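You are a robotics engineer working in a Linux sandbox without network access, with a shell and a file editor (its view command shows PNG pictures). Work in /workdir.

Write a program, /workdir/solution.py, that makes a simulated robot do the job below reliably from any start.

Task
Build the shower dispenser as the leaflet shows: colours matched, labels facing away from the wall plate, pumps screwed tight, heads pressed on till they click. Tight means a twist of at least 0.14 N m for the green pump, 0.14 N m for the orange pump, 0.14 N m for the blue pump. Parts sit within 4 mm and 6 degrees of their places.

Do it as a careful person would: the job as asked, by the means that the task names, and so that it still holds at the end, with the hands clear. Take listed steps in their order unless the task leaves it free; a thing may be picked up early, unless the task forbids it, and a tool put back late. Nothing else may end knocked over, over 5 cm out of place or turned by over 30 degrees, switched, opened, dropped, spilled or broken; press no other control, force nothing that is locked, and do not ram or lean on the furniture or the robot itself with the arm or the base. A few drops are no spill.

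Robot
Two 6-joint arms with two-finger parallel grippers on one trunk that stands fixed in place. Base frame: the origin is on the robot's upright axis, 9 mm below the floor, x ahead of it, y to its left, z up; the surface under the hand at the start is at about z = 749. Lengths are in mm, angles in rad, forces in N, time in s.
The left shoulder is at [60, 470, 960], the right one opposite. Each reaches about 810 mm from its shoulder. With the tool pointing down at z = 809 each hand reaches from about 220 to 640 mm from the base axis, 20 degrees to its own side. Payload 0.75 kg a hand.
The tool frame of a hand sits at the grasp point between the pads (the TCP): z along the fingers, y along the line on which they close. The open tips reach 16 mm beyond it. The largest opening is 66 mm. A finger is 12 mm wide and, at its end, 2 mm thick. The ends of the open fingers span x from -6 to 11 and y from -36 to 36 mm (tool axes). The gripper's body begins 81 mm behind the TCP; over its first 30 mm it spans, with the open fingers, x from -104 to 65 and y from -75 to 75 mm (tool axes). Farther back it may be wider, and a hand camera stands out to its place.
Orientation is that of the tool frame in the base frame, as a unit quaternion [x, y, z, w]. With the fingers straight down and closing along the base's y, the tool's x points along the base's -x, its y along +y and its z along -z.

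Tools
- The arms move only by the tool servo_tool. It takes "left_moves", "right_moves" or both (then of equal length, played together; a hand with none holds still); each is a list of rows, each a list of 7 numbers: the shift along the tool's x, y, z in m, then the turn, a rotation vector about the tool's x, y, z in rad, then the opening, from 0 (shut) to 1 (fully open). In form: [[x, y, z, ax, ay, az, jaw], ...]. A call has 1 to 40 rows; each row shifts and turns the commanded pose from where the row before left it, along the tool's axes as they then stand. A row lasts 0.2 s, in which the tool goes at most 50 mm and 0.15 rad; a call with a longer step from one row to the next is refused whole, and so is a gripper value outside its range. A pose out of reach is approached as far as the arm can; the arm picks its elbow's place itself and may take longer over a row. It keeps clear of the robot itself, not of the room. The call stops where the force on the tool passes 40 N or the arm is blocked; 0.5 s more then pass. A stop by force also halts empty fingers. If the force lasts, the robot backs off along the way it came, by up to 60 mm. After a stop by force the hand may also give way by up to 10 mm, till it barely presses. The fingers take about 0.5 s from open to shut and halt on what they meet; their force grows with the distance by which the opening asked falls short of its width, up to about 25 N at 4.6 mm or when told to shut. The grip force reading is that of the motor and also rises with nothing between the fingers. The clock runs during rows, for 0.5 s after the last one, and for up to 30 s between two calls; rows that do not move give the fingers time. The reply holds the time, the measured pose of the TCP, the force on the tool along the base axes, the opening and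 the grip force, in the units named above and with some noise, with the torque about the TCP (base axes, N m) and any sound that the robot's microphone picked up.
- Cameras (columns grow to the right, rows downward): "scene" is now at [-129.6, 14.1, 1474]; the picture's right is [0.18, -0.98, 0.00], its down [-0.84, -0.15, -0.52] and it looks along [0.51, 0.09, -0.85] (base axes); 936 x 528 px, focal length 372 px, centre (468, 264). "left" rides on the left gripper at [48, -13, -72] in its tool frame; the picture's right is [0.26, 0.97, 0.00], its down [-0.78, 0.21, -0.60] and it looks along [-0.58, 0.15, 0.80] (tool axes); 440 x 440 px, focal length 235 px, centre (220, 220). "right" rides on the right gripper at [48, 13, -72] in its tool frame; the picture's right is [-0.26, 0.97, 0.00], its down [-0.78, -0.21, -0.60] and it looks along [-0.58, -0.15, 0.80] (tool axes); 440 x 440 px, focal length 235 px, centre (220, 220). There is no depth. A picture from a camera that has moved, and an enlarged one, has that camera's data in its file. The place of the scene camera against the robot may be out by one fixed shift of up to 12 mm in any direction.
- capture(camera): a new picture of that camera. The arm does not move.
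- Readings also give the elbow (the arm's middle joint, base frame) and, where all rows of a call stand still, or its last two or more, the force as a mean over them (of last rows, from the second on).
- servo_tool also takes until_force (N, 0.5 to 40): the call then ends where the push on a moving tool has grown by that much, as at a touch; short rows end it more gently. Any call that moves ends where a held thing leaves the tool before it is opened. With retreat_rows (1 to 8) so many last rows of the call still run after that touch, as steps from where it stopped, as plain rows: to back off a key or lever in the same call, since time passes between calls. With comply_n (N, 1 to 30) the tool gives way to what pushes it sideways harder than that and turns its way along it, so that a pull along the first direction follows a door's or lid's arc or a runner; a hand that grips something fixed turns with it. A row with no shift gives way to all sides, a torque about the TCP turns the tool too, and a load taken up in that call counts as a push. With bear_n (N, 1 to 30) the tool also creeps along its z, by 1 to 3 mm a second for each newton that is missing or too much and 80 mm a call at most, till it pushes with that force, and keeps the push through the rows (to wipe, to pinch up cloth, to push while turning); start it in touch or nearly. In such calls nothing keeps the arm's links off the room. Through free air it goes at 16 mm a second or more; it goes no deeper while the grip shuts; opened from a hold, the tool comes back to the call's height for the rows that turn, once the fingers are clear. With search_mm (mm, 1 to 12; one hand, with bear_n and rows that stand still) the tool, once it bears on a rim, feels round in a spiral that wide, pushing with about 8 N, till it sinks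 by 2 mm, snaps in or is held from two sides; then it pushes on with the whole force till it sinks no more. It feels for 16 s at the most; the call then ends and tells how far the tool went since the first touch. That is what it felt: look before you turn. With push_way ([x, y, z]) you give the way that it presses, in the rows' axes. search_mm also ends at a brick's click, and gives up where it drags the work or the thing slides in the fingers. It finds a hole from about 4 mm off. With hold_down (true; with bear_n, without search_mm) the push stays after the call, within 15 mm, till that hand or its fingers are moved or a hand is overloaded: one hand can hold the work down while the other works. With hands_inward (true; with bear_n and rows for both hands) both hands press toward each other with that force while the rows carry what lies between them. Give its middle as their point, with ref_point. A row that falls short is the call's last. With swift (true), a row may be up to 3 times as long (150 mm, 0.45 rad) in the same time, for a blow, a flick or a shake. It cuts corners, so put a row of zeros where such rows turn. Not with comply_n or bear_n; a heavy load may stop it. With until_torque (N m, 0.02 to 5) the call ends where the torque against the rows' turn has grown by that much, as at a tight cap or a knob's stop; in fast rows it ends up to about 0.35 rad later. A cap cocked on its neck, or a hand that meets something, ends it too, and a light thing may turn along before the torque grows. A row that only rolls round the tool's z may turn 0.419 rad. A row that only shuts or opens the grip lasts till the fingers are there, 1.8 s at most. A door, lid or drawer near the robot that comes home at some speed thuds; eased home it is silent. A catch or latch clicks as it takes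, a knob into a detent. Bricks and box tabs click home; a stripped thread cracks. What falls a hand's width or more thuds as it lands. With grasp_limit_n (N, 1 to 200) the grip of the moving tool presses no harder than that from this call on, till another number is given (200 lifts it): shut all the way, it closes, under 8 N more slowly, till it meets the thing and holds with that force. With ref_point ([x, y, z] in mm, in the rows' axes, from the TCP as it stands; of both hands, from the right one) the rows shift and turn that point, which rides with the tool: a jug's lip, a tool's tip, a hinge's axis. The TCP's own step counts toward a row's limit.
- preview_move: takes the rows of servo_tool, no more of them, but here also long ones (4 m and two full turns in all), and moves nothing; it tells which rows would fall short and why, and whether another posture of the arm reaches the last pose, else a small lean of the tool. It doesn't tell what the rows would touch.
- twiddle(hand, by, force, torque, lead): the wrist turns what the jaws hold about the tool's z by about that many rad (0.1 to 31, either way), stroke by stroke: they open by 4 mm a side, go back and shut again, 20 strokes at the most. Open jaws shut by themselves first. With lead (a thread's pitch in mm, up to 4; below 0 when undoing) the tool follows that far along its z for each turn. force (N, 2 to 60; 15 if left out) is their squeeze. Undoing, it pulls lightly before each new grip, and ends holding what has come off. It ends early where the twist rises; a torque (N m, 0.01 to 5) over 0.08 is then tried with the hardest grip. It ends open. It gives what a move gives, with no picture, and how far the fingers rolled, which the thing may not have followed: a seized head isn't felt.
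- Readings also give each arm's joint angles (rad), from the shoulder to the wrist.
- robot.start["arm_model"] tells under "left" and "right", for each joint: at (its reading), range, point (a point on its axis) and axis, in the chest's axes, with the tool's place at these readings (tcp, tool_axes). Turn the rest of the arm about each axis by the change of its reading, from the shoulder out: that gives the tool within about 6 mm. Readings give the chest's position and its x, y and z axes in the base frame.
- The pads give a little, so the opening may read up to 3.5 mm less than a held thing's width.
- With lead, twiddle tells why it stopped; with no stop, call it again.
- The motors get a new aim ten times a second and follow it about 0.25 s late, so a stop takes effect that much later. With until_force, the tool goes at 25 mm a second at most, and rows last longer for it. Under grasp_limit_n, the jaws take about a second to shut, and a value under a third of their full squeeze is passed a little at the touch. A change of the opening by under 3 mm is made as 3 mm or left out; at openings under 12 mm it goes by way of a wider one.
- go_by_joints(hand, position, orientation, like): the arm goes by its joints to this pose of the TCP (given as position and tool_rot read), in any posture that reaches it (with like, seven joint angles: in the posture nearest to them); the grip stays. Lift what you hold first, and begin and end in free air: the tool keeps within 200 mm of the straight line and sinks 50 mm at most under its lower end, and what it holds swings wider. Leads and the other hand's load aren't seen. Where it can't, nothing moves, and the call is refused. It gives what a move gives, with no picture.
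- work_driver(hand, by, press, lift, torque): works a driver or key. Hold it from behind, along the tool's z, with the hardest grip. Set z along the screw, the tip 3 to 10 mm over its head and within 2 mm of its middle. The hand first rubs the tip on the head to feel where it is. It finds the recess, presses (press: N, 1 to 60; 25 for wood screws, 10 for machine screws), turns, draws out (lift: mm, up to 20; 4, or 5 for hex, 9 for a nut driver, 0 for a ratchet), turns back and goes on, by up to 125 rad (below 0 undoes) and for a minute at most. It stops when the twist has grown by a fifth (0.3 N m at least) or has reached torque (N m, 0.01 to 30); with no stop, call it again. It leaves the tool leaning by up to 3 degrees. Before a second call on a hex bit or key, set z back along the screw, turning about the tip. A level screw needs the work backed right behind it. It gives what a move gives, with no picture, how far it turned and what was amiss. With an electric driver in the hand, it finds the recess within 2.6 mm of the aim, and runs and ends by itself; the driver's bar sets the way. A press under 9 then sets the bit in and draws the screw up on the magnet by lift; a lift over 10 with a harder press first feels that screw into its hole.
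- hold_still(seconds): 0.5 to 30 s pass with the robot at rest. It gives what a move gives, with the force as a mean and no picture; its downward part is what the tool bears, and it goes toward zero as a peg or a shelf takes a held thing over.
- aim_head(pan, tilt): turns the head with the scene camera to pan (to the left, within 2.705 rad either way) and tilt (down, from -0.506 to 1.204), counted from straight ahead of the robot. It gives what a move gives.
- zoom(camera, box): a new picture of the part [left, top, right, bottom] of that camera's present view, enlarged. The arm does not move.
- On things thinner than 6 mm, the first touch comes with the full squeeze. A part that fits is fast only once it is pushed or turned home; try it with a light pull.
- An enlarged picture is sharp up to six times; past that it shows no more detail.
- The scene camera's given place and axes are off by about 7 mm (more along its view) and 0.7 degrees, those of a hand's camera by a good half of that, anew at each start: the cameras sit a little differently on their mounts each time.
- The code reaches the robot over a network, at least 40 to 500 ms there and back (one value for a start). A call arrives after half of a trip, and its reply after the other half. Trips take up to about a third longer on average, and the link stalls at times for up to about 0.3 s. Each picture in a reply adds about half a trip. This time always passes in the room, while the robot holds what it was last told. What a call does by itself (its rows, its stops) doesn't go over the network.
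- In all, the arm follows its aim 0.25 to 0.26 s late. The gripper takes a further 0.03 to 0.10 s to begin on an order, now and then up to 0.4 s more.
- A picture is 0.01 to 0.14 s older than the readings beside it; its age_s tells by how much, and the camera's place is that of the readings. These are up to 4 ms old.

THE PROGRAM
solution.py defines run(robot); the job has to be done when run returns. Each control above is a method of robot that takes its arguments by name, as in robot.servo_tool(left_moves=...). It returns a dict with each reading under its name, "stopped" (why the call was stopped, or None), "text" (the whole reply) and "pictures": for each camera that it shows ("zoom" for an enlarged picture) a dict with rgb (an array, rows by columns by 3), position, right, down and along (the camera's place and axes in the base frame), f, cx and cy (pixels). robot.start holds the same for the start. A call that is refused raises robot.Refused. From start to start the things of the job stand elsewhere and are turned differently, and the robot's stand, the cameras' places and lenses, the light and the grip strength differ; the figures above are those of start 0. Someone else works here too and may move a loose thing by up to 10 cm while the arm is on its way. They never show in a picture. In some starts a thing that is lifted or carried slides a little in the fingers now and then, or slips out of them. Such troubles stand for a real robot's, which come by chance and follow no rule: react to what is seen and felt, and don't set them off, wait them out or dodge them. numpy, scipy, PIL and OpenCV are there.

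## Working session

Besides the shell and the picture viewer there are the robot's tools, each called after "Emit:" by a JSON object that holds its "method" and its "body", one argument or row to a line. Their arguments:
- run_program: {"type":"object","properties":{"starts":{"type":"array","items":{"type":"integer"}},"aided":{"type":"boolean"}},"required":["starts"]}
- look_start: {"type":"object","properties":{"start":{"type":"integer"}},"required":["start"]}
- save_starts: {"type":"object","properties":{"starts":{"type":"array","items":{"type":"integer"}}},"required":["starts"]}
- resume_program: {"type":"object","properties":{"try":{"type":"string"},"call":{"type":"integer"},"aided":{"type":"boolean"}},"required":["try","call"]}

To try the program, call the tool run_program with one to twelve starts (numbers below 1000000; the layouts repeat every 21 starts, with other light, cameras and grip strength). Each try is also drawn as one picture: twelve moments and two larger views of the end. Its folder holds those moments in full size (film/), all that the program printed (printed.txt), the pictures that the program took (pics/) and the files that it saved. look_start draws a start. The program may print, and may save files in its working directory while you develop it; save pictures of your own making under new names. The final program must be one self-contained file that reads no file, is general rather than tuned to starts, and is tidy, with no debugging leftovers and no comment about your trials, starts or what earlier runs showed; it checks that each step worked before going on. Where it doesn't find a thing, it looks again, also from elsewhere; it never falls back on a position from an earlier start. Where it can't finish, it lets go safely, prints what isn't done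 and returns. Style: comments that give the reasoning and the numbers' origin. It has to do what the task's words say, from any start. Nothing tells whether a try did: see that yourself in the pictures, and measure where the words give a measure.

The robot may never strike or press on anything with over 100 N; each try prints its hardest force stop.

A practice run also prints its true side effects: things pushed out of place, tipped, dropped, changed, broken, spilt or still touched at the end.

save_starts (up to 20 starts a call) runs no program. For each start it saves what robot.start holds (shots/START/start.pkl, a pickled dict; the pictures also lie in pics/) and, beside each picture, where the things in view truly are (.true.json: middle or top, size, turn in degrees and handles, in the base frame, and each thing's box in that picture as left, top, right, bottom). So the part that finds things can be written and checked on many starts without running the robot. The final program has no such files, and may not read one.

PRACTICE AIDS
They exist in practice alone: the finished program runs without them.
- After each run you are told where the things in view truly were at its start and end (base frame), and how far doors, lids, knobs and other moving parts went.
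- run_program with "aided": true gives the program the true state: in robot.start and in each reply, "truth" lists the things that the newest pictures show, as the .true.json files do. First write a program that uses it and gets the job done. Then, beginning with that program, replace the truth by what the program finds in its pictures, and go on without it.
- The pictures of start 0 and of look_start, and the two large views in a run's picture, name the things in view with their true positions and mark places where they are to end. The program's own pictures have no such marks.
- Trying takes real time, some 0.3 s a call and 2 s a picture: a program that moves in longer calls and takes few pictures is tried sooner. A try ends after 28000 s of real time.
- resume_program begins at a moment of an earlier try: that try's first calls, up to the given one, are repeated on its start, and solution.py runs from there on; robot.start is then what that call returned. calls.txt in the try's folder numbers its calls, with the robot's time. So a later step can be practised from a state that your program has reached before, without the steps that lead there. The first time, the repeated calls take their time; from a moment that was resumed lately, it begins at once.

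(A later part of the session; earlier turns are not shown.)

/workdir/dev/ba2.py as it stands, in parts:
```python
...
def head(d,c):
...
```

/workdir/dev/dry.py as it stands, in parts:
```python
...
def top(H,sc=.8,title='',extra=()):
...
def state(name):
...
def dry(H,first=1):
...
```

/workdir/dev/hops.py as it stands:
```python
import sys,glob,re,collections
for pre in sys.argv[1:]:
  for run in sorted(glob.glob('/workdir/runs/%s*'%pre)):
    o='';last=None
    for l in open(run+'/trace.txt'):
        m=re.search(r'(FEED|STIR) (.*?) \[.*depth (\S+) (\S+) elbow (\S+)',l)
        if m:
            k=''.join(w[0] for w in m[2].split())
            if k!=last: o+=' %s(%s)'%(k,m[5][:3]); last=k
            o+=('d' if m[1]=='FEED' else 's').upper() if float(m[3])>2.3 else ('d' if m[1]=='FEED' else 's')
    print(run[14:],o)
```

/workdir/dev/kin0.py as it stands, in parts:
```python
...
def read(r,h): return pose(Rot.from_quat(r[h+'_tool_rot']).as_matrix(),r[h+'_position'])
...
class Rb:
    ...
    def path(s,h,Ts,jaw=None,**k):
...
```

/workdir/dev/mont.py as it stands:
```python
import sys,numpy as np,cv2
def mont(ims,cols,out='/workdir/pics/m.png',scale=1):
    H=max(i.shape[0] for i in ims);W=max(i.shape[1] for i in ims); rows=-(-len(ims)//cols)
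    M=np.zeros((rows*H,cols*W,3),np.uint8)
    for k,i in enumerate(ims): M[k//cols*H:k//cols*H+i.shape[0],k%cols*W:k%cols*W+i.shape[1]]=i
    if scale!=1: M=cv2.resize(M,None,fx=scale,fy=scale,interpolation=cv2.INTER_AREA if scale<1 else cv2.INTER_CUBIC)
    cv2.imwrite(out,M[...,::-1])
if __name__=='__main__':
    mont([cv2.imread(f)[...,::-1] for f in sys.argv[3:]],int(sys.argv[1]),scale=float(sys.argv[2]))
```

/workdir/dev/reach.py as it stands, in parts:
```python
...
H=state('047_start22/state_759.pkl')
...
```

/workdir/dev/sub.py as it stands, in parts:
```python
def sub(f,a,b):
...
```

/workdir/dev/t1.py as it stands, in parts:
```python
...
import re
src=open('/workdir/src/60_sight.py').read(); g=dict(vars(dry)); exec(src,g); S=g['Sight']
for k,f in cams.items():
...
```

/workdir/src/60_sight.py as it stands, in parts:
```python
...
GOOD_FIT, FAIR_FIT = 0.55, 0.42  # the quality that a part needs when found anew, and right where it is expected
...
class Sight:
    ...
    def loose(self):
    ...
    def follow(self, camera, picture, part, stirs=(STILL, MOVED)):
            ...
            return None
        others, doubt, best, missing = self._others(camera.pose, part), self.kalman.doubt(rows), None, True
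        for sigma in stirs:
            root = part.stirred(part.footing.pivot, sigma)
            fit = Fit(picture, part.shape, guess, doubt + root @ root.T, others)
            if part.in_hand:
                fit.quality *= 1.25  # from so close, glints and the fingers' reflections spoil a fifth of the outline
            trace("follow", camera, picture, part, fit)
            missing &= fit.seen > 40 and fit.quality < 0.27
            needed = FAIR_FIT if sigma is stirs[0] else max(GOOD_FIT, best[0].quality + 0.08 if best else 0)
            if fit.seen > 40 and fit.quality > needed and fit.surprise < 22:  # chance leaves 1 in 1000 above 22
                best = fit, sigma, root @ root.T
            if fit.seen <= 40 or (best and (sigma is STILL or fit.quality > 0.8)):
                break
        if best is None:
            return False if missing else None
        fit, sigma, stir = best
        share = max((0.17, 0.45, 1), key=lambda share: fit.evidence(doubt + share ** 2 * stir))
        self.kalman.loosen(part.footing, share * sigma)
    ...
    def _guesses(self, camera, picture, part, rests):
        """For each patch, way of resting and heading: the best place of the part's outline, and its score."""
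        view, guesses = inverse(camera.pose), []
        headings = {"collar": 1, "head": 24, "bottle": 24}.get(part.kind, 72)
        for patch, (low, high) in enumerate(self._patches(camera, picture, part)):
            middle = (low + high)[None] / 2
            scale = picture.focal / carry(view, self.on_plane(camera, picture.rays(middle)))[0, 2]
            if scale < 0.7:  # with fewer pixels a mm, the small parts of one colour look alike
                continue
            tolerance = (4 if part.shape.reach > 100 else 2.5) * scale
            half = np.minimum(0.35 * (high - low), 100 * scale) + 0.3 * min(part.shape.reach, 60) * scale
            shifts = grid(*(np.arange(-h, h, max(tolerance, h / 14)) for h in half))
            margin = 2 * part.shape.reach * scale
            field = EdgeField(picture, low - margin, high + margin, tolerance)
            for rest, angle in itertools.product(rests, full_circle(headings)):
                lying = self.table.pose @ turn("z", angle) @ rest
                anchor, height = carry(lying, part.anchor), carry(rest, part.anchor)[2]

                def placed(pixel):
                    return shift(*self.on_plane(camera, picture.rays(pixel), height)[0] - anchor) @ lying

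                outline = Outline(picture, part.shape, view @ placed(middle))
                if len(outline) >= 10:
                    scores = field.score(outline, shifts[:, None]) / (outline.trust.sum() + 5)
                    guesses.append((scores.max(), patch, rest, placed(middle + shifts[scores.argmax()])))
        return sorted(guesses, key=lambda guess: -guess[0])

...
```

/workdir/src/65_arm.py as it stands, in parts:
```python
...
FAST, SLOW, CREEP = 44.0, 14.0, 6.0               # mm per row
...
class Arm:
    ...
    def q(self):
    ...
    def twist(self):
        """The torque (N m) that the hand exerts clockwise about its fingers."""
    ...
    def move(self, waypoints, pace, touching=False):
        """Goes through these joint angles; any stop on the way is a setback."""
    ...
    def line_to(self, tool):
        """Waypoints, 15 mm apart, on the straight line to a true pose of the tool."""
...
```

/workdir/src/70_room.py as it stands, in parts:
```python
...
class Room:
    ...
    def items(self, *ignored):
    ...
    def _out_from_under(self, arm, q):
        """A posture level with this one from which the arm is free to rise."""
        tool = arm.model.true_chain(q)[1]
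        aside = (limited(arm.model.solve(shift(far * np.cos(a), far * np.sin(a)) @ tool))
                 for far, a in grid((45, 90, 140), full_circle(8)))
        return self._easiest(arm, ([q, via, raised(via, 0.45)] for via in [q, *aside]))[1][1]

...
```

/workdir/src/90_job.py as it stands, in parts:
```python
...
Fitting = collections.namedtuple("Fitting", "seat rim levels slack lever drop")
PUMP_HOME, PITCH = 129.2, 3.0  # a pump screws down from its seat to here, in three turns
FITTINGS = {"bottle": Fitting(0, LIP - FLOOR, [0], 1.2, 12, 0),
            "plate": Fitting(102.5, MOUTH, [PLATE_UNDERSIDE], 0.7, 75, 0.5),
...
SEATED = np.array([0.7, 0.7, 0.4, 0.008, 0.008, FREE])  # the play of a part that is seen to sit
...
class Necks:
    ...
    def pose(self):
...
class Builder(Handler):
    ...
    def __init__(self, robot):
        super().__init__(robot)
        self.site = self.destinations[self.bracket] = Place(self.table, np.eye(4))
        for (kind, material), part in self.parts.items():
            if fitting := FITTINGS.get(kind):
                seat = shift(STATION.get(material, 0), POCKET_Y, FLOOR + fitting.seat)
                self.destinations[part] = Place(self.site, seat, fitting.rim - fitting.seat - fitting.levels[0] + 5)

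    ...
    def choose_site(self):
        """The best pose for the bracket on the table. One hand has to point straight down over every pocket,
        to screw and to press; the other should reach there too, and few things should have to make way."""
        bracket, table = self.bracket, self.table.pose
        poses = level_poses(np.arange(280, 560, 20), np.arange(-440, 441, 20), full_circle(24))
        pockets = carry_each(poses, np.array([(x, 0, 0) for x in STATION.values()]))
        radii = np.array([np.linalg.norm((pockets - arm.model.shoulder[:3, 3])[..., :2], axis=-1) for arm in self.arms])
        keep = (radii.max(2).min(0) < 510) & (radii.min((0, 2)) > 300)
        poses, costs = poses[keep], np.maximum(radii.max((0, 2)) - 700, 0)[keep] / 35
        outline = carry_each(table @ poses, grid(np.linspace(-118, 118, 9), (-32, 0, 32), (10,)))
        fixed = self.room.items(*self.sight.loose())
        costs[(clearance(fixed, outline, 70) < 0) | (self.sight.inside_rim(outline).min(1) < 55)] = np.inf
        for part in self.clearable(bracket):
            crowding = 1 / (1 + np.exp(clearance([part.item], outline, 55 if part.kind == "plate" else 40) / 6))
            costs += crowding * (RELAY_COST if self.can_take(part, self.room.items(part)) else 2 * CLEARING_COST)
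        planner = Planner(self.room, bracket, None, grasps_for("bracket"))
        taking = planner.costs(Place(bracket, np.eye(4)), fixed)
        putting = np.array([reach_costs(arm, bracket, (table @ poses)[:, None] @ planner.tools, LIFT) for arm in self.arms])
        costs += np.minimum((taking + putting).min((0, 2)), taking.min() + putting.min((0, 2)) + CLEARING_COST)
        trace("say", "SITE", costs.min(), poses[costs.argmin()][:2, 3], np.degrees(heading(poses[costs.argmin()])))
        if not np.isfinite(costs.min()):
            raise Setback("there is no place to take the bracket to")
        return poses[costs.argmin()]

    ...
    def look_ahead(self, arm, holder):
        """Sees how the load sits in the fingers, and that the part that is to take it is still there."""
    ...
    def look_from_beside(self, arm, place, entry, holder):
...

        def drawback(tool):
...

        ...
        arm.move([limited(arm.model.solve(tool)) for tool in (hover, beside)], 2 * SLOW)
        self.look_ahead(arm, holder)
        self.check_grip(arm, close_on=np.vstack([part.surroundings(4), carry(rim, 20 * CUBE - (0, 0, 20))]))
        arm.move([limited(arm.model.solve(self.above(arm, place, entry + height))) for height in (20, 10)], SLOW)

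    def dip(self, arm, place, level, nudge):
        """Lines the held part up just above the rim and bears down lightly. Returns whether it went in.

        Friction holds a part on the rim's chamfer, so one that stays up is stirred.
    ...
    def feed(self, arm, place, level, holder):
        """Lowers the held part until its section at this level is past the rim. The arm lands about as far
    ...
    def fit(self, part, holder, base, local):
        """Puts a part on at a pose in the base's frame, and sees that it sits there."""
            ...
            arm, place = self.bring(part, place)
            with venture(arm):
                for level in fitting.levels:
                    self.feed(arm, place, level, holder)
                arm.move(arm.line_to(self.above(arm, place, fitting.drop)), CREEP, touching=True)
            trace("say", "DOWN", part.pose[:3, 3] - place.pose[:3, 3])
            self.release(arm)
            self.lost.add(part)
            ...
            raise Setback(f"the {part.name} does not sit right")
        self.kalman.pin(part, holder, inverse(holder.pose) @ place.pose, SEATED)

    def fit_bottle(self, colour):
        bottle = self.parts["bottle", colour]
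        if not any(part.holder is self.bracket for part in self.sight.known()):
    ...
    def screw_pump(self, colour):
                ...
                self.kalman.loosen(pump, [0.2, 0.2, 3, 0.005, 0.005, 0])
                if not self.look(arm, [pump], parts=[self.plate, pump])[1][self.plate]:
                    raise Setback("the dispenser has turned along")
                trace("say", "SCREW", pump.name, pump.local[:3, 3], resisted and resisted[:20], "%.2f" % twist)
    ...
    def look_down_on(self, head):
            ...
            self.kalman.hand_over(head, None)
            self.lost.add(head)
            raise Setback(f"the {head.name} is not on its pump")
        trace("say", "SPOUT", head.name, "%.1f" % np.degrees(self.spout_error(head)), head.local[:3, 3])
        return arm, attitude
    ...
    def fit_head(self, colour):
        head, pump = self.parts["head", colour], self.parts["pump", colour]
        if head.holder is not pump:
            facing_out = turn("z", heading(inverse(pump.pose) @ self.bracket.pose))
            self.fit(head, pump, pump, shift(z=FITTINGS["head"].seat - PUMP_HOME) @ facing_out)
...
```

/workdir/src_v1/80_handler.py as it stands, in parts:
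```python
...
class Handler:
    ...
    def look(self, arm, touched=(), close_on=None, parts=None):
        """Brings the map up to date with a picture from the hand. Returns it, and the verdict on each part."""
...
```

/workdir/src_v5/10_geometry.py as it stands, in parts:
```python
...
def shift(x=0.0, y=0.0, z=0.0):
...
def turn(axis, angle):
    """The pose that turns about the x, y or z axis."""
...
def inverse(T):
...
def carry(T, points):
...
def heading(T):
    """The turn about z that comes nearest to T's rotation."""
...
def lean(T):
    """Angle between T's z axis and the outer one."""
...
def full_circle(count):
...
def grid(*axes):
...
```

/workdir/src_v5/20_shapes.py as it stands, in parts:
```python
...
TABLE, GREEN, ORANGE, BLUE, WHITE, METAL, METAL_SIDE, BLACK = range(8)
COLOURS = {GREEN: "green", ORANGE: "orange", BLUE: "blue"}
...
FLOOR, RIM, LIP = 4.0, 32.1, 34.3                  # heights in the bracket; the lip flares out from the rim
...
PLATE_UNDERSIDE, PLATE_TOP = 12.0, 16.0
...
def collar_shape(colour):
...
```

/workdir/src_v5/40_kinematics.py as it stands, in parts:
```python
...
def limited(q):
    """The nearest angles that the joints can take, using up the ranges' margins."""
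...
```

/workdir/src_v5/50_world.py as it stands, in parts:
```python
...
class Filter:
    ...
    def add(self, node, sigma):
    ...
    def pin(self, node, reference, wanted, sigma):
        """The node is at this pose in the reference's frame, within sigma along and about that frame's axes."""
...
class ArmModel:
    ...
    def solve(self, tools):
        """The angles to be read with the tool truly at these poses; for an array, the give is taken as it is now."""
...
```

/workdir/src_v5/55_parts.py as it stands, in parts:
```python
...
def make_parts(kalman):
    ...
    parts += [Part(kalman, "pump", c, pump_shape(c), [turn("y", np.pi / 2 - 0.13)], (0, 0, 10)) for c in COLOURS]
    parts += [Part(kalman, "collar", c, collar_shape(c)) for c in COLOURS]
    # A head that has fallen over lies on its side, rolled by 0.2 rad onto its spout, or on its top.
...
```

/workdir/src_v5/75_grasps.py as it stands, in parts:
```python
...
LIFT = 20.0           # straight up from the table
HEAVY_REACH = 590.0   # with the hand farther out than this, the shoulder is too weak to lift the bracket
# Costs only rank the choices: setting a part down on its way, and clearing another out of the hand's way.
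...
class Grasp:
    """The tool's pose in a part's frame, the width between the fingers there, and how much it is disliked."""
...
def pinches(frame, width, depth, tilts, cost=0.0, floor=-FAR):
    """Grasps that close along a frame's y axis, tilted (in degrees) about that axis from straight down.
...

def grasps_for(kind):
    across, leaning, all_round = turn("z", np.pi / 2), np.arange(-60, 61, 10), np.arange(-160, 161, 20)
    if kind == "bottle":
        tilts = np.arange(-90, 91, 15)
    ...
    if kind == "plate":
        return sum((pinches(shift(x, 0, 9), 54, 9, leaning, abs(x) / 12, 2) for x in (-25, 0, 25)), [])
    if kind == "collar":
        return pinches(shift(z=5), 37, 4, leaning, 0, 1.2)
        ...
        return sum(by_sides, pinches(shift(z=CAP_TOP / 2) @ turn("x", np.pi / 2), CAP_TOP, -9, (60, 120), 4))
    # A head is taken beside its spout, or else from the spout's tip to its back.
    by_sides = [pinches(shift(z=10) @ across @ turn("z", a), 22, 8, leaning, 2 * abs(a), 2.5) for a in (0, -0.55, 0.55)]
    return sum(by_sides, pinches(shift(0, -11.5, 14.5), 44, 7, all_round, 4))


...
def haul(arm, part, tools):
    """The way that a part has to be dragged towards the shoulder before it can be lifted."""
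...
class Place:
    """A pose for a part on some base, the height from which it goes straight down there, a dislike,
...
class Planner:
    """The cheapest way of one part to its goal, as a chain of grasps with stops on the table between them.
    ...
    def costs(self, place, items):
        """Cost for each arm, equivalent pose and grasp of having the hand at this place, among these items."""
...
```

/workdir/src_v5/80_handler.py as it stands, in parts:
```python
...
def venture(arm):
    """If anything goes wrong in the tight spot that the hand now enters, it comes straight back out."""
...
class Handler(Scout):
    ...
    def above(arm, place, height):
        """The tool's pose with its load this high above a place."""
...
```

```bash
cd /workdir; cat dev/reach.py dev/build.py dev/hook.py dev/e23.py dev/s.py; sed -n 130,242p src/20_shapes.py
```

```text
import sys; sys.path.insert(0,'/workdir/dev')
from dry import *
H=state('047_start22/state_759.pkl')
for key in (('head',ORANGE),('collar',ORANGE),('pump',ORANGE),('bottle',ORANGE),('plate',METAL),('bracket',METAL)):
    p=H.parts[key]; P=Planner(H.room,p,None,grasps_for(p.kind))
    for i,rest in enumerate(p.rests):
        out=[]
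        for x,y in ((210,200),(240,0),(240,200),(240,470),(300,470),(400,200),(500,0),(600,0),(650,0),(650,300)):
            p.holder=None; ok=[]
            for a in full_circle(16):
                p.local=H.table.pose@shift(x,y)@turn('z',a)@rest; p.local[:2,3]+=(x,y)-carry(p.local,p.anchor)[:2]
                ok.append(P.least_cost(Place(p,np.eye(4)),[(DECK,np.eye(4))])<25)
            out.append('%3.0f'%(100*np.mean(ok)))
        print('%8s'%key[0],i,*out)
"""build.py [final | experiment-file]"""
import sys,glob,re
s=''.join(open(f).read().rstrip('\n')+'\n\n' for f in sorted(glob.glob('/workdir/src/*.py')))
s=re.sub(r'\n{4,}','\n\n\n',s).rstrip('\n')+'\n'
if sys.argv[1:]==['final']:
    s=re.sub(r'^ *trace\(.*\)\n','',s,flags=re.M)
else:
    s+=open('/workdir/dev/hook.py').read()
    for f in sys.argv[1:]: s+=open(f).read()
compile(s,'solution.py','exec'); open('/workdir/solution.py','w').write(s); print(len(s.split('\n')),'lines')

# ---- dev hooks ----
import pickle, time, traceback, os
np.set_printoptions(precision=1, suppress=True, linewidth=200)
_D = dict(calls=0, pics=0, log=[], fits=[], truth={}, t=0, fl=[])
_COL = {'shampoo':1,'conditioner':2,'body':3,'green':1,'orange':2,'blue':3,'dispenser':METAL,'neck':METAL}
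_F = None
def say(*a):
    global _F
    if _F is None: _F = open('trace.txt', 'w', buffering=1)
    print('%3d %5.0f' % (_D['calls'], _D['t']), *a, file=_F)
def _deg(v): return np.r_[v[:3], np.degrees(v[3:])]
def _nm(p): return (p.name[0] if p.material <= 3 else '') + p.kind[:2]
class _Logged:
    def __init__(s, robot): s._r = robot; s.start = robot.start; s.Refused = robot.Refused
    def __getstate__(s): return {'x': 1}
    def __setstate__(s, d): pass
    def __getattr__(s, n):
        if n.startswith('_'): raise AttributeError(n)
        def f(**k):
            _D['calls'] += 1
            r = getattr(s._r, n)(**k); _D['t'] = r.get('t', _D['t'])
            for t in r.get('truth', []) or []:
                w = t['name'].split()
                if w[-1] != 'leaflet': _D['truth'][w[-1], _COL[w[0]]] = dict(t, call=_D['calls'])
            _D['log'].append((n, k, {a: b for a, b in r.items() if a != 'pictures'}))
            extra = [l for l in r['text'].split('\n') if not l.startswith(('t:', 'left_', 'right_', 'chest', 'head pan', 'left joints', 'right joints'))]
            if n not in ('capture', 'zoom') and (extra or r['stopped']): say('   <', n, r['stopped'], extra)
            return r
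        return f
def trace(kind, *a):
    if kind == 'raw':
        pic, bal, f, c, fg = a; pic.id = '%03d' % _D['calls']; os.makedirs('bal', exist_ok=True)
        cv2.imwrite('bal/%s.png' % pic.id, np.clip(bal * 120 + .5, 0, 255).astype(np.uint8), [cv2.IMWRITE_PNG_COMPRESSION, 1]); pic.args = (f, c, fg)
    elif kind in ('follow', 'found'):
        cam, pic, part, fit = a
        if fit.seen > 0:
            names = {id(p.shape): k for k, p in _D['H'].parts.items()}
            _D['fits'].append(dict(kind=kind, pic=pic.id, args=pic.args, cam=cam.name, part=(part.kind, part.material), guess=fit.guess, cov=fit.covariance, pose=fit.pose, held=part.holder is not None,
                quality=fit.quality, seen=fit.seen, surprise=fit.surprise, campose=cam.pose, q=cam.holder.q if cam.holder else None, others=[(names.get(id(s)), T) for s, T in fit.others]))
            if fit.seen > 40: _D['fl'].append('%s%s:%.2f' % ('+' if kind == 'found' else '', _nm(part), fit.quality) + ('!%.0f' % fit.surprise if fit.surprise > 12 else ''))
    elif kind == 'look':
        H, arm, v = a
        say('  look', arm.name[0] if arm else 's', ' '.join(_D['fl']), *(['LOST', [_nm(p) for p in v if v[p] is False]] if False in v.values() else []), *(['in hand', _deg(to_twist(inverse(_D['G']) @ inverse(arm.held.local)))] if arm and arm.held else [])); _D['fl'].clear()
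    elif kind == 'play':
        arm, q, r, touching = a; qr = np.delete(r[arm.name + '_joint angles'], 2); A = chain(arm.side, q)[2]; B = chain(arm.side, qr)[2]
        _D['log'][-1][2].update(want=q, aim=arm.aim.copy(), way=arm.way.copy(), touching=touching)
        say('    mv', arm.name[0], 'T' if touching else ' ', B[:3, 3].round(0), 'miss', B[:3, 3] - A[:3, 3], ((qr - q) * 1e3).round().astype(int), 'F', np.round(r[arm.name + '_ft_force']).astype(int), 'op', r[arm.name + '_opening'])
    elif kind == 'plan':
        H, part, arm, g, c = a; tool = part.pose @ g.tool
        say(' plan', part.name, arm.name, 'w', g.width, 'at', tool[:3, 3], 'tilt %.0f' % np.degrees(np.pi - lean(tool)), 'q', arm.model.solve(tool), 'cost %.1f' % c)
    elif kind == 'gripped':
        H, part, arm, g = a; _D['G'] = g.tool; say(' gripped', part.name, arm.opening, 'of', g.width, 'force', arm.reply[arm.name + '_gripper_force'])
    elif kind == 'bring':
        H, part, arm, place, goal = a; say(' bring', part.name, 'GOAL' if goal else 'relay', place.pose[:3, 3], '%.0f' % np.degrees(heading(place.pose)))
    elif kind == 'stage':
        H, name = a; say('STAGE', name, 'cpu %.0f' % time.process_time()); 
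        try: pickle.dump(_dump(H), open('state_%03d.pkl' % _D['calls'], 'wb'))
        except Exception as e: say('no state', e)
    elif kind == 'say': say(' ', *a)
    elif kind == 'route':
        if a[0] > 0.4: say('  TIGHT route %.2f' % a[0])
    elif kind == 'setback':
        say('SETBACK', a[1], [f.name for f in traceback.extract_tb(a[1].__traceback__)][1:]); trace('stage', a[0], 'setback')
def _dump(o, memo=None):
    import io
    class P(pickle.Pickler):
        def persistent_id(s, x):
            if isinstance(x, _Logged): return 'robot'
            if isinstance(x, type) and globals().get(x.__name__) is x and x.__name__ != 'Rotation': return x.__name__
            for n in ('DECK', 'LEAFLET'):
                if x is globals()[n]: return n
    b = io.BytesIO(); P(b).dump(o); return b.getvalue()
def _load(path, robot):
    import io
    class U(pickle.Unpickler):
        def persistent_load(s, n): return robot if n == 'robot' else globals()[n]
    return U(io.BytesIO(pickle.load(open(path, 'rb')))).load()
_init = Scout.__init__
def _init2(s, robot): _D['H'] = s; _init(s, robot)
Scout.__init__ = _init2
_run = run
def run(robot):
    robot = _Logged(robot)
    try: (globals().get('experiment') or _run)(robot)
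    except Exception: say(traceback.format_exc()); print(traceback.format_exc()[-700:])
    finally: pickle.dump(dict(log=_D['log'], fits=_D['fits']), open('log.pkl', 'wb'))

def resume(robot, path):
    H = _load('/workdir/runs/' + path, robot); _D['H'] = H; _D['calls'] = int(path[-7:-4]); _D['G'] = np.eye(4)
    for p, q in zip(H.parts.values(), make_parts(Filter()).values()): p.shape = q.shape
    H.plate = H.parts['plate', METAL]
    if not hasattr(H.sight, 'leaflet'):
        run = '/workdir/runs/' + path.split('/')[0]; f = pickle.load(open(run + '/log.pkl', 'rb'))['fits'][0]
        H.sight.find_leaflet(Picture(cv2.imread(f"{run}/bal/{f['pic']}.png").astype(np.float32) / 120, *f['args']))
    return H
Place.then = None

def experiment(robot):
    H = resume(robot, '045_start2/state_587.pkl')
    for s in H.steps()[-4:-2]: H.persist(*s)
"""s.py runprefix : short summary of each run"""
import sys,glob,re,collections
for run in sorted(glob.glob('/workdir/runs/%s*'%sys.argv[1])):
    L=open(run+'/trace.txt').read().split('\n'); hops=collections.Counter(); out=[]; rel=0
    for l in L:
        w=l.split()
        if 'FEED' in l: hops[''.join(x[:2] for x in l.split('FEED')[1].split('[')[0].split())]+=1
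        elif ' relay ' in l: rel+=1
        elif re.search('SETBACK|Error|TIGHT|thud|crack',l): out.append('\n  '+w[0]+' '+re.sub(r'stopped in row.*?: |\(the readings.*?one|<|servo_tool|None|, .stops so far.*?N.','',' '.join(w[2:])).replace("'",'')[:170]+'\n  ')
        elif re.search('ASIDE|SEARCH|SITE',l): out.append(w[0]+' '+' '.join(w[2:])[:48]+'; ')
    print(run[14:],'relays',rel,'hops',{k:v for k,v in hops.items() if v>(5 if 'pu' in k else 2)},L[-2][:10],L[-2][-8:]); print(re.sub(r'\n\s*\n','\n','  '+''.join(out)).strip('\n').rstrip())
        enter[(enter >= leave) | (enter < 0)] = FAR
        solid, ray = enter.argmin(0), np.arange(len(rays))
        material, face = self.material[solid], face[solid, ray]
        return enter[solid, ray], np.where((material == METAL) & (face != 2), METAL_SIDE, material), face

    def distance(self, points):
        """Distance of each point from the shape, below zero inside; holes count as filled."""
        out = np.maximum(self.low[:, None, :3] - points, points - self.high[:, None, :3])
        drums = self.size < FAR
        out[drums, :, 0] = np.hypot(points[:, 0], points[:, 1]) - self.size[drums, None]
        out[drums, :, 1] = -FAR
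        return (np.linalg.norm(np.maximum(out, 0), axis=2) + np.minimum(out.max(2), 0)).min(0)


def bracket_shape():
    """The wall plate is on the +y side, so labels and spouts face -y in every part's own frame."""
    s = Shape(6)
    s.box((-118, -32, 0), (118, 28.7, FLOOR), METAL, edges=False)
    s.box((-118, 28.7, 0), (118, 32, 70), METAL, edges=False)
    s.line((-118, -32, FLOOR), (118, -32, FLOOR))
    s.rectangle(-118, 28.7, 118, 32, 70)
    for x in (-118, 118):
        s.line((x, -32, FLOOR), (x, 28.7, FLOOR))
        s.line((x, 28.7, FLOOR), (x, 28.7, 70))
    for colour, x in STATION.items():
        for half_x, half_y, wall, z0, z1 in ((30.7, 27.5, 0.5, RIM, LIP), (30.05, 27.25, 2.9, FLOOR, RIM)):
            x0, x1, y0, y1 = x - half_x, x + half_x, POCKET_Y - half_y, POCKET_Y + half_y
            for a, b in (((x0, y0), (x1, y0 + wall)), ((x0, y1 - wall), (x1, y1)),
                         ((x0, y0), (x0 + wall, y1)), ((x1 - wall, y0), (x1, y1))):
                s.box((*a, z0), (*b, z1), METAL, edges=False)
            inset = wall if z1 == RIM else 0
            s.rectangle(x0 + inset, y0 + inset, x1 - inset, y1 - inset, z1)
        s.box((x - 20, y0 - 0.1, 10.5), (x + 20, y0, 22), colour)
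    return s.finish()


def bottle_shape(colour):
    s = Shape(5)
    s.box((-26, -23, 0), (26, 23, SHOULDER), colour, rounding=4)
    s.drum(12, SHOULDER, MOUTH, colour, bore=8.1, rims=(False, True))
    s.box((-22.2, -23.1, 39), (22.2, -23, 106), WHITE)
    return s.finish()


def plate_shape():
    s = Shape(6)
    for (x0, x1), x in zip(((-108, -37), (-37, 37), (37, 108)), STATION.values()):
        s.box((x0, -27, PLATE_UNDERSIDE), (x1, 27, PLATE_TOP), METAL, hole=(x, 13.45), edges=False)
    for y in (-27, 24.5):
        s.box((-108, y, 0), (108, y + 2.5, PLATE_UNDERSIDE), METAL, edges=False)
    s.rectangle(-108, -27, 108, 27, PLATE_TOP)
    return s.finish()


def collar_shape(colour):
    s = Shape(3)
    s.drum(19, 0, COLLAR_TOP, colour, bore=12.6)
    return s.finish()


def pump_shape(colour):
    s = Shape(3)
    s.drum(17.2, 0, CAP_TOP, colour, rounding=1)
    s.drum(7, CAP_TOP, NUT_TOP, WHITE)
    s.drum(3.95, NUT_TOP, STEM_TOP, WHITE, rounding=0.7, rims=(False, True))
    s.drum(6.85, -18, 0, WHITE, rims=(False, False))
    s.drum(2.2, TUBE_END, -31, WHITE, rounding=1, rims=(False, False))
    return s.finish()


def head_shape(colour):
    s = Shape(2.5)
    s.drum(10.9, 0, HEAD_TOP, colour, rounding=1.5)
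    s.box((-3.9, -33.9, 11.8), (3.9, -9, 17.7), colour, rounding=1.5)
    return s.finish()


def rack_shape():
    s = Shape(7)
    for (x0, x1), x in zip(((-90, -30), (-30, 30), (30, 90)), (-60, 0, 60)):
        s.box((x0, -23, 121), (x1, 23, 127), WHITE, hole=(x, 8.7), edges=False)
    for x, foot in ((-90, -112), (84, 90)):
        s.box((x, -23, 0), (x + 6, 23, 121), WHITE, edges=False)
        s.box((foot, -12, 0), (foot + 22, 12, 6), WHITE, edges=False)
    s.rectangle(-90, -23, 90, 23, 127)
    return s.finish()


def deck_shape():
    """The robot's own slab, in the base frame, with the feet of its two arms."""
    s = Shape(50)
    s.box((-300, -602, 765), (172, 602, 835), BLACK)
    for y, (half, top) in itertools.product((-470, 470), ((102, 843), (60, 1000))):
        s.box((60 - half, y - half, 835), (60 + half, y + half, top), BLACK)
    return s.finish()


def block_shape(low, high, material):
    s = Shape(12)
    s.box(low, high, material)
    return s.finish()


@functools.lru_cache
def hand_balls(opening):
    """Balls (x, y, z, radius in the tool's frame) that cover the hand, with a margin that grows from the tips."""
    balls = [(x, y, -103, 31) for x in (-12, 12) for y in (-54, -18, 18, 54)]
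    balls += [(54, -14, -80, 21), (54, 14, -80, 21), (-80, 0, -120, 39), (0, 0, -150, 40), (0, 0, -195, 42)]
    # A finger is a wedge, 12 x 2 at its tip and 62 x 24 at 64 mm behind it.
    for back, across, side in itertools.product((1, 5, 10, 16, 23, 31, 40, 51, 64), np.linspace(-1, 1, 4), (-1, 1)):
        radius = 0.85 + 0.2 * back
        balls.append((TIP_SIDE + across * (5 + 0.25 * back), side * (opening / 2 + radius), TIP_REACH - back, radius))
    return np.array(balls, float)
```

```bash
cd /workdir; cp -r src src_v6; cat > /tmp/f1.py <<'EOF'
import sys; sys.path.insert(0,'/workdir/dev')
from sub import sub
import re
# 1, 2, 5, 8
sub('src/90_job.py','''            with venture(arm):
                for level in fitting.levels:
                    self.feed(arm, place, level, holder)
                arm.move(arm.line_to(self.above(arm, place, fitting.drop)), CREEP, touching=True)
''','''            self.look_ahead(arm, holder)
            with venture(arm):
                for level in fitting.levels:
                    self.feed(arm, place, level, holder)
                if part.pose[2, 3] > place.pose[2, 3] + fitting.drop + 1:
                    arm.move(arm.line_to(self.above(arm, place, fitting.drop)), CREEP, touching=True)
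''')
sub('src/90_job.py','''        self.kalman.pin(part, holder, inverse(holder.pose) @ place.pose, SEATED)

    def fit_bottle''','''        self.kalman.pin(part, holder, inverse(holder.pose) @ place.pose, SEATED)
        self.seated.add(part)

    def fit_bottle''')
sub('src/90_job.py','''        self.site = self.destinations[self.bracket] = Place(self.table, np.eye(4))
''','''        self.seated = set()
        self.site = self.destinations[self.bracket] = Place(self.table, np.eye(4))
''')
sub('src/90_job.py','''        if head.holder is not pump:
''','''        if head not in self.seated:
''')
sub('src/90_job.py','''            self.lost.add(head)
            raise''','''            self.lost.add(head)
            self.seated.discard(head)
            raise''')
sub('src/90_job.py','''Fitting(0, LIP - FLOOR, [0], 1.2, 12, 0),''','''Fitting(0, LIP - FLOOR, [LIP - WALL_TOP, 0], 1.2, 12, 0),  # it passes the wall plate first''')
sub('src/90_job.py','''                if not self.look(arm, [pump], parts=[self.plate, pump])[1][self.plate]:
''','''                verdicts = self.look(arm, [pump], parts=[self.plate, *(self.parts["pump", c] for c in COLOURS)])[1]
                if not any(verdicts[part] for part in verdicts if part is not pump):
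''')
# 7
sub('src/60_sight.py','''            missing &= fit.seen > 40 and fit.quality < 0.27
            needed = FAIR_FIT if sigma is stirs[0] else max(GOOD_FIT, best[0].quality + 0.08 if best else 0)
''','''            missing &= fit.quality < 0.27 if fit.seen > 40 else sigma is not stirs[0]
            expected = sigma is stirs[0] and np.linalg.norm(fit.twist[:3]) < 8
            needed = FAIR_FIT if expected else max(GOOD_FIT, best[0].quality + 0.08 if best else 0)
''')
sub('src/60_sight.py','''        headings = {"collar": 1, "head": 24, "bottle": 24}.get(part.kind, 72)
''','''        headings = {"collar": 24 if len(rests) > 1 else 1, "head": 24, "bottle": 24}.get(part.kind, 72)
''')
sub('src/55_parts.py','''collar_shape(c)) for c in COLOURS]''','''collar_shape(c), [np.eye(4), on_side[0]]) for c in COLOURS]''')
# 6
sub('src/75_grasps.py','HEAVY_REACH = 590.0','HEAVY_REACH = 565.0')
sub('src/70_room.py','''        aside = (limited(arm.model.solve(shift(far * np.cos(a), far * np.sin(a)) @ tool))
                 for far, a in grid((45, 90, 140), full_circle(8)))
''','''        tools = [shift(far * np.cos(a), far * np.sin(a)) @ tool for far, a in grid((45, 90, 140), full_circle(8))]
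        aside = [limited(arm.model.solve(T)) for T in tools if not (arm.held and haul(arm, arm.held, T).any())]
''')
# 3, 4
sub('src/75_grasps.py','''def grasps_for(kind):
    across, leaning, all_round = turn("z", np.pi / 2), np.arange(-60, 61, 10), np.arange(-160, 161, 20)
''','''def grasps_for(part):
    kind, across, leaning = part.kind, turn("z", np.pi / 2), np.arange(-60, 61, 10)
''')
sub('src/75_grasps.py','''        return sum((pinches(shift(x, 0, 9), 54, 9, leaning, abs(x) / 12, 2) for x in (-25, 0, 25)), [])
''','''        # It is taken by its long edges, or, with no room beside it, through two neighbouring holes.
        by_holes = [pinches(shift(x, 0, PLATE_TOP) @ across, 52, 7, (-30, -15, 0, 15, 30), 4) for x in (-37.5, 37.5)]
        return sum(by_holes + [pinches(shift(x, 0, 9), 54, 9, leaning, abs(x) / 12, 2) for x in (-25, 0, 25)], [])
''')
sub('src/75_grasps.py','''    # A head is taken beside its spout, or else from the spout's tip to its back.
    by_sides = [pinches(shift(z=10) @ across @ turn("z", a), 22, 8, leaning, 2 * abs(a), 2.5) for a in (0, -0.55, 0.55)]
    return sum(by_sides, pinches(shift(0, -11.5, 14.5), 44, 7, all_round, 4))
''','''    # A head is taken beside its spout, or else from the spout's tip to its back. The latter grasp also rights
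    # one that lies on its side. One that lies on its top is taken above the spout, and laid on its side first.
    by_sides = [pinches(shift(z=10) @ across @ turn("z", a), 22, 8, leaning, 2 * abs(a), 2.5) for a in (0, -0.55, 0.55)]
    as_it_lies = [pinches(shift(*carry(rest, (0, -11.5, 14.5))[:2], 11), 44, 8, leaning, 4, 1.5) for rest in part.rests[:3]]
    as_it_lies.append(pinches(shift(z=14), 22, 6, leaning, 4, 7.5))
    return sum(by_sides, [Grasp(inverse(rest) @ grasp.tool, grasp.width, grasp.cost)
                          for rest, grasps in zip(part.rests, as_it_lies) for grasp in grasps])
''')
for f in ('src/80_handler.py','src/90_job.py','dev/reach.py','dev/dry.py'):
    s=open(f).read()
    s=re.sub(r'grasps_for\((\w+)\.kind\)',r'grasps_for(\1)',s).replace('grasps_for("bracket")','grasps_for(bracket)')
    open(f,'w').write(s)
EOF
python3 /tmp/f1.py; grep -n "grasps_for" src/*.py | grep -v "(part)\|(bracket)\|(thing)"; sed -n 1,22p src/20_shapes.py; cat dev/dry.py
```

```text
# ---------------------------------------------------------------------------------------------
# Solid models. All sizes were measured by fitting these models to close-up pictures.
# ---------------------------------------------------------------------------------------------

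# Upright metal faces mirror the table and look unlike level ones, so they count as a material.
TABLE, GREEN, ORANGE, BLUE, WHITE, METAL, METAL_SIDE, BLACK = range(8)
COLOURS = {GREEN: "green", ORANGE: "orange", BLUE: "blue"}
STATION = {GREEN: -75.0, ORANGE: 0.0, BLUE: 75.0}  # x of each pocket, as the bracket's tags show
POCKET_Y = -1.55
FLOOR, RIM, LIP = 4.0, 32.1, 34.3                  # heights in the bracket; the lip flares out from the rim
SHOULDER, MOUTH = 115.0, 145.0                     # heights on a bottle
PLATE_UNDERSIDE, PLATE_TOP = 12.0, 16.0
COLLAR_TOP = 8.8
TUBE_END, CAP_TOP, NUT_TOP, STEM_TOP = -112.0, 19.3, 30.0, 39.0  # from the lower rim of a pump's cap
HEAD_TOP = 18.2
FULL_OPENING = 66.0
TIP_REACH, TIP_SIDE = 16.0, 2.5                    # the middle of the fingertips, along the tool's z and x
FAR = 1e5

# A box is cut by three pairs of planes, and its rounded edges by six slanted pairs more.
SLABS = unit(np.array([[1, 0, 0], [0, 1, 0], [0, 0, 1], [1, 1, 0], [1, -1, 0],
"""dry.py state... : runs the planning of the whole job with a perfect robot and perfect sight"""
import glob,sys,pickle,time,types,os,re
sys.path.insert(0,'/workdir/dev')
from mont import mont
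for _f in sorted(glob.glob('/workdir/src/*.py'))+['/workdir/dev/hook.py']: exec(compile(open(_f).read(),_f,'exec'))
OUT=[]
def say(*a): OUT.append(' '.join(str(x) for x in a))
_trace=trace
def trace(kind,*a):
    if kind in('plan','bring','route') or kind=='say' and a[0] in('ASIDE','SITE','DRAG','NUDGE'): _trace(kind,*a)
    elif kind=='setback': say('SETBACK',a[1],[f.name for f in traceback.extract_tb(a[1].__traceback__)][1:])
def _play(s,path,touching=False,pushes=0.0,**o):
    s.model.q=np.array(path[-1]); s.model._located=None; s.aim=s.q
    if not s.held and s.jaw>0: s.reply[s.name+'_opening']=s.jaw
def _roll(s,o):
    s.jaw=min(o,FULL_OPENING)
    if s.jaw>0: s.reply[s.name+'_opening']=s.jaw
    elif not s.held: s.reply[s.name+'_opening']=_D.get('W',34)
Arm.play,Arm.set_jaw=_play,_roll
_grip=Handler.grip
def _grip2(s,arm,part,grasp,*a,**k): _D['W']=grasp.width; return _grip(s,arm,part,grasp,*a,**k)
Handler.grip=_grip2
class _Pic:
    def pixels(s,p): return p
    def label_at(s,p): return np.full(len(p),WHITE)
Sight.picture=lambda s,*a,**k:_Pic(); Sight.follow=lambda s,*a,**k:True; Sight.find=lambda s,*a,**k:False
Scout.examine=lambda s,p:(s.view(carry(p.pose,p.shape.skin),150+p.shape.reach),s.lost.discard(p))
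Scout.survey=lambda s:([s.park(a) for a in s.arms],_Pic())[1]; Sight.clues=lambda s,*a:np.zeros((0,3))
def _screw(s,c):
    p=s.parts['pump',c]; arm=s.from_above(p,full_circle(4))[0]; s.travel(arm,arm.model.solve(shift(z=50)@s.wound_back(arm,p))); p.local[2,3]=PUMP_HOME
Builder.screw_pump=_screw; Builder.press=lambda s,*a:True
def top(H,sc=.8,title='',extra=()):
    im=np.full((int(620*sc),int(1340*sc),3),200,np.uint8)
    px=lambda P:np.c_[(670-P[:,1])*sc,(800-P[:,0])*sc].astype(np.int32)
    cv2.polylines(im,[px(H.sight.table_rim)],True,(0,0,0))
    for y in(470,-470): cv2.circle(im,tuple(px(np.array([[60,y]]))[0].tolist()),int(590*sc),(255,255,0))
    cv2.line(im,*[tuple(v.tolist()) for v in px(carry(H.sight.fixtures()[1][1],[(0,-210,0),(0,210,0)]))],(255,255,255))
    for p in sorted(H.sight.known(),key=lambda p:carry(p.pose,p.shape.skin)[:,2].max()):
        for u,v in px(carry(p.pose,np.vstack([p.shape.skin,p.shape.points]))): cv2.circle(im,(int(u),int(v)),1,{1:(0,150,0),2:(255,120,0),3:(0,0,255),4:(255,255,255),5:(70,70,70)}[p.material],-1)
    for P in extra:
        for u,v in px(P): cv2.circle(im,(int(u),int(v)),1,(255,0,0),-1)
    cv2.putText(im,title,(4,20),0,.7,(255,0,0),2); return im
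def state(name):
    f=sorted(glob.glob('/workdir/runs/*%s/state_*.pkl'%name),key=lambda f:(-int(f.split('/')[3][:3]),int(f.split('_')[-1][:-4])))[0][14:] if '/' not in name else name
    H=resume(None,f); 
    for a in H.arms: a.reply=dict(a.reply)
    return H
def dry(H,first=1):
    OUT.clear()
    for task,action in H.steps()[first:]:
        try: action()
        except Setback as e:
            trace('setback',H,e)
            if 'head' not in task: return task
if __name__=='__main__':
    ims=[]
    for name in sys.argv[1:]:
        H=state(name); t=time.time(); a=top(H,.5,name); r=dry(H)
        print(name,'FAILED '+r if r else 'ok','%.0fs'%(time.time()-t),'relays',sum(' relay ' in l for l in OUT),*[l.strip()[:int(os.environ.get('W',110))]+';' for l in OUT if re.search('ASIDE|SETBACK|SITE|TIGHT|DRAG|NUDGE',l)])
        if os.environ.get('V'): print('\n'.join(OUT))
```

```bash
cd /workdir; cat > /tmp/f2.py <<'EOF'
import sys; sys.path.insert(0,'/workdir/dev')
from sub import sub
sub('src/20_shapes.py','''FLOOR, RIM, LIP = 4.0, 32.1, 34.3                  #''','''FLOOR, RIM, LIP, WALL_TOP = 4.0, 32.1, 34.3, 70.0  #''')
sub('src/20_shapes.py','(118, 32, 70), METAL','(118, 32, WALL_TOP), METAL')
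sub('src/20_shapes.py','118, 32, 70)\n','118, 32, WALL_TOP)\n')
sub('src/20_shapes.py','(x, 28.7, 70))','(x, 28.7, WALL_TOP))')
EOF
python3 /tmp/f2.py; python3 - <<'EOF'
s=open('/workdir/dev/hook.py').read()
s=s.replace("p.shape = q.shape\n","p.shape, p.rests = q.shape, q.rests\n    if not hasattr(H, 'seated'): H.seated = set()\n")
open('/workdir/dev/hook.py','w').write(s)
EOF
cd dev; python3 reach.py; nproc; python3 hops.py 047 | tail -30
```

```text
    head 0 100 100 100 100 100 100 100  94   0 100
    head 1  69 100 100 100 100 100 100  62   0  81
    head 2  69 100 100 100 100 100 100  62   0  81
    head 3  81 100 100 100 100 100 100  56   0  81
  collar 0 100 100 100 100 100 100 100 100   0 100
  collar 1  56  69  69  69 100 100  81  56   0  62
    pump 0 100 100 100 100 100 100 100 100   0 100
  bottle 0 100 100 100 100 100 100 100 100 100 100
  bottle 1  56  75  75  75 100 100  94  75  56  75
  bottle 2  56  75  75  75 100 100  94  75  56  75
  bottle 3  56  75  75  75 100 100  94  75  56  75
  bottle 4  56  75  75  75 100 100  94  75  56  75
   plate 0 100 100 100 100 100 100 100  75  12 100
 bracket 0 100 100 100 100 100 100 100  94  69 100
2
047_start22  gb(1.3)D ob(1.6)D bb(1.9)D p(1.6)D gc(1.6)D oc(1.7)dssD bc(2.0)D gp(1.1)DDdsS op(1.8)DDD bp(0.6)DdSdssD gh(1.0)dssdsS oh(0.9)dS
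047_start25  gb(0.7)D ob(0.5)d bb(2.2)D p(1.7)D gc(1.5)D oc(0.8)dS bc(0.7)dsS gp(1.3)DDD op(1.6)DDD bp(1.8)DDD gh(1.4)D oh(1.8)dsS bh(1.9)D
047_start26  gb(1.5)D ob(1.5)D bb(1.5)D p(0.6)dssdssdS gc(1.6)D oc(1.3)D bc(1.2)D gp(1.0)DDD op(1.0)DdD bp(1.5)DDdssdssdssdssdssdssdssDDD gh(0.8)dssdsS oh(1.6)dssD bh(1.4)dS
047_start27  gb(2.0)D ob(1.7)D bb(1.3)D
047_start28  gb(1.9)D ob(1.4)D bb(1.0)dssD p(1.4)D gc(1.8)dssdS oc(1.7)D bc(0.9)D gp(2.0)DDdDDD op(1.8)DDdssdS bp(1.4)DDD gh(1.8)dS oh(1.5)dS bh(1.5)D
047_start31  gb(2.0)D ob(1.1)D bb(1.6)D p(1.8)D gc(0.8)D oc(0.8)D bc(1.0)dssD gp(1.7)DDD op(1.5)DDD bp(1.4)DDD gh(1.9)D oh(1.7)D bh(1.5)dsS
```

```bash
cd /workdir/dev; ls ../runs | sed 's/.*_start/start/' | sort -u | tr '\n' ' '; (timeout 560 python3 dry.py start27 start31 start14 start22 start0 start2 > /tmp/d1.txt 2>&1 &  timeout 560 python3 dry.py start11 start13 start16 start18 start19 start3 > /tmp/d2.txt 2>&1; wait); cat /tmp/d1.txt /tmp/d2.txt
```

```text
start0 start1 start10 start11 start12 start13 start14 start15 start16 start17 start2 start22 start25 start26 start27 start28 start3 start31 start4 start5 start6 start7 start8 start9 start27 ok 54s relays 6 SITE 8.321672904921064 [480. 360.] -30.00000000000003;
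start31 ok 36s relays 3 SITE 7.582363908860911 [ 300. -160.] -90.00000000000001; ASIDE plate; TIGHT route 0.99;
start14 ok 71s relays 11 SITE 13.277778430375818 [400. 240.] -30.00000000000003; ASIDE blue pump; ASIDE orange collar; ASIDE orange pump;
start22 ok 22s relays 2 SITE 15.96044386893091 [320. 120.] 90.0; ASIDE plate; ASIDE orange bottle;
start0 ok 26s relays 5 SITE 6.869976670814809 [360. 180.] 105.0; ASIDE plate;
start2 FAILED stand the bracket within reach 3s relays 0 SITE inf [ 280. -260.] 135.0; SETBACK there is no place to take the bracket to ['place_bracket', 'choose_site'];
start11 ok 45s relays 1 SITE 8.56573082371091 [300. 100.] 90.0; ASIDE plate;
start13 ok 56s relays 4 SITE 9.726757524515573 [ 360. -120.] -75.00000000000003; ASIDE plate; ASIDE orange pump; TIGHT route 0.46;
start16 ok 55s relays 7 SITE 14.074290409229388 [ 480. -300.] -90.00000000000001;
Traceback (most recent call last):
  File "/workdir/dev/dry.py", line 58, in <module>
    H=state(name); t=time.time(); a=top(H,.5,name); r=dry(H)
  File "/workdir/dev/dry.py", line 44, in state
    f=sorted(glob.glob('/workdir/runs/*%s/state_*.pkl'%name),key=lambda f:(-int(f.split('/')[3][:3]),int(f.split('_')[-1][:-4])))[0][14:] if '/' not in name else name
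      ~~~~~~~~~~~~~~~~~~~~~~~~~~~~~~~~~~~~~~~~~~~~~~~~~~~~~~~~~~~~~~~~~~~~~~~~~~~~~~~~~~~~~~~~~~~~~~~~~~~~~~~~~~~~~~~~~~~~~~~~~~~^^^
IndexError: list index out of range
```

```bash
cd /workdir/dev; cat > /tmp/t1.py <<'EOF'
import sys; sys.path.insert(0,'/workdir/dev')
import dry
from dry import *
H=state('start2'); b=H.bracket
print(b.pose[:3,3],np.degrees(heading(b.pose)))
for hr in (590,580,570,565,550):
    dry.HEAVY_REACH=hr
    P=Planner(H.room,b,None,grasps_for(b)); fixed=H.room.items(*H.sight.loose())
    c=P.costs(Place(b,np.eye(4)),fixed)
    print(hr,np.isfinite(c).sum(),c.min())
    for a,s,g in zip(*np.nonzero(np.isfinite(c))):
        tool=b.pose@P.tools[g]; print('   ',a,g,tool[:3,3],'tilt %.0f'%np.degrees(np.pi-lean(tool)),haul(H.arms[a],b,tool),c[a,s,g].round(1),H.arms[a].model.solve(tool))
mont([top(H,.6,'2')],1)
EOF
python3 /tmp/t1.py | head -60; ls ../runs | grep "start2$"
```

```text
[352.6 116.2 735.5] -94.27809250711798
590 0 inf
580 0 inf
570 0 inf
565 0 inf
550 0 inf
007_start2
035_start2
045_start2
046_start2
```

```bash
cd /workdir/dev; (timeout 560 python3 dry.py 045_start2 start3 start25 start26 start28 > /tmp/d1.txt 2>&1 &  timeout 560 python3 dry.py start8 start9 start12 start15 start17 > /tmp/d2.txt 2>&1; wait); cat /tmp/d1.txt /tmp/d2.txt | cut -c1-260; grep -E "FEED|STIR" ../runs/047_start26/trace.txt | grep "blue pump" | cut -c1-110 | head -30
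```

```text
045_start2 ok 77s relays 6 NUDGE orange head [ 612.  -168.1] [  62.1 -231.8    0. ]; SITE 12.682592350442661 [340. 120.] -90.00000000000001; ASIDE orange collar; ASIDE plate; ASIDE green pump;
start3 ok 102s relays 6 SITE 5.961755574689879 [380. 120.] 59.99999999999999; ASIDE plate; ASIDE blue pump;
start25 ok 58s relays 2 SITE 5.511679388862609 [ 320. -140.] -105.0; ASIDE plate; ASIDE orange pump;
start26 ok 58s relays 3 SITE 3.2236838549626246 [400. 160.] 45.0; ASIDE orange pump;
start28 ok 42s relays 3 SITE 7.690147894708163 [ 400. -200.] 59.99999999999999; ASIDE green head; TIGHT route 0.95;
start8 ok 125s relays 4 SITE 6.138856672813871 [ 360. -100.] 119.99999999999999; ASIDE plate;
start9 ok 55s relays 3 SITE 7.474776294427687 [ 360. -160.] 75.0; ASIDE orange pump;
start12 ok 106s relays 5 SITE 10.970035454555216 [ 380. -180.] 75.0; ASIDE blue pump; ASIDE blue head; ASIDE green pump;
start15 ok 65s relays 6 NUDGE orange head [ 639.6 -464.4] [ -29.8 -111.1    0. ]; NUDGE blue head [ 697.1 -331.7] [-152.  152.    0.]; SITE 5.161699749695831 [340. 120.] -90.00000000000001; ASIDE plate;
start17 ok 20s relays 6 SITE 9.043379356756503 [ 400. -200.] 75.0; ASIDE plate;
383   633   FEED blue pump [ 0.8 -1.9 -4. ] 1.2 depth 3.8 -112.0 elbow 1.53
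388   639   FEED blue pump [-0.2  0.7 -8.4] 0.6 depth 8.3 -21 elbow 1.66
393   644   FEED blue pump [ 2.1 -1.6  0. ] 0.5 depth -0.1 0 elbow 1.65
395   648   STIR blue pump [ 2.4 -2.2 -0.3] 0.4 depth 0.2 0 elbow 1.65
397   652   STIR blue pump [ 1.5 -2.3 -0.7] 1.4 depth 0.4 0 elbow 1.65
403   658   FEED blue pump [ 1.  -1.5 -0.4] 1.4 depth 0.1 0 elbow 1.68
405   662   STIR blue pump [ 0.5 -2.2 -0.8] 2.7 depth 0.2 0 elbow 1.68
407   667   STIR blue pump [ 0.7 -2.1 -0.9] 2.9 depth 0.3 0 elbow 1.68
412   672   FEED blue pump [ 1.5 -1.8  0. ] 0.1 depth -0.0 0 elbow 1.65
414   676   STIR blue pump [ 1.4 -2.2 -0.6] 0.7 depth 0.4 0 elbow 1.65
416   680   STIR blue pump [ 1.8 -3.  -0.5] 1.0 depth 0.3 0 elbow 1.65
421   686   FEED blue pump [ 2.  -0.7 -0.3] 1.2 depth 0.1 0 elbow 1.68
423   690   STIR blue pump [ 2.3 -1.6 -0.6] 1.1 depth 0.3 0 elbow 1.67
425   694   STIR blue pump [ 1.8 -1.9 -0.9] 1.0 depth 0.7 0 elbow 1.68
431   700   FEED blue pump [ 0.8 -0.5 -0.6] 1.2 depth 0.3 0 elbow 1.68
433   704   STIR blue pump [ 0.7 -0.7 -1. ] 1.6 depth 0.6 0 elbow 1.67
435   708   STIR blue pump [-0.8 -0.7 -0.8] 1.9 depth 0.4 0 elbow 1.69
440   713   FEED blue pump [ 1.9 -2.3 -0.1] 0.8 depth -0.1 0 elbow 1.67
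442   718   STIR blue pump [ 1.5 -2.2 -0.2] 1.4 depth -0.1 0 elbow 1.68
444   722   STIR blue pump [ 2.5 -3.5 -0.3] 1.6 depth -0.0 0 elbow 1.67
449   727   FEED blue pump [ 1.8  1.1 -0.7] 3.8 depth -0.1 0 elbow 1.65
451   731   STIR blue pump [ 1.4  1.1 -0.7] 4.7 depth -0.2 0 elbow 1.65
453   736   STIR blue pump [ 1.2  0.7 -0.9] 4.6 depth -0.0 0 elbow 1.65
486   795   FEED blue pump [ 1.2  0.3 -8.4] 0.8 depth 8.3 -112.0 elbow 1.47
492   802   FEED blue pump [-0.3 -0.3 -4.9] 0.4 depth 4.8 -21 elbow 1.61
497   808   FEED blue pump [ 0.3 -1.  -5.3] 0.9 depth 5.1 0 elbow 1.62
```

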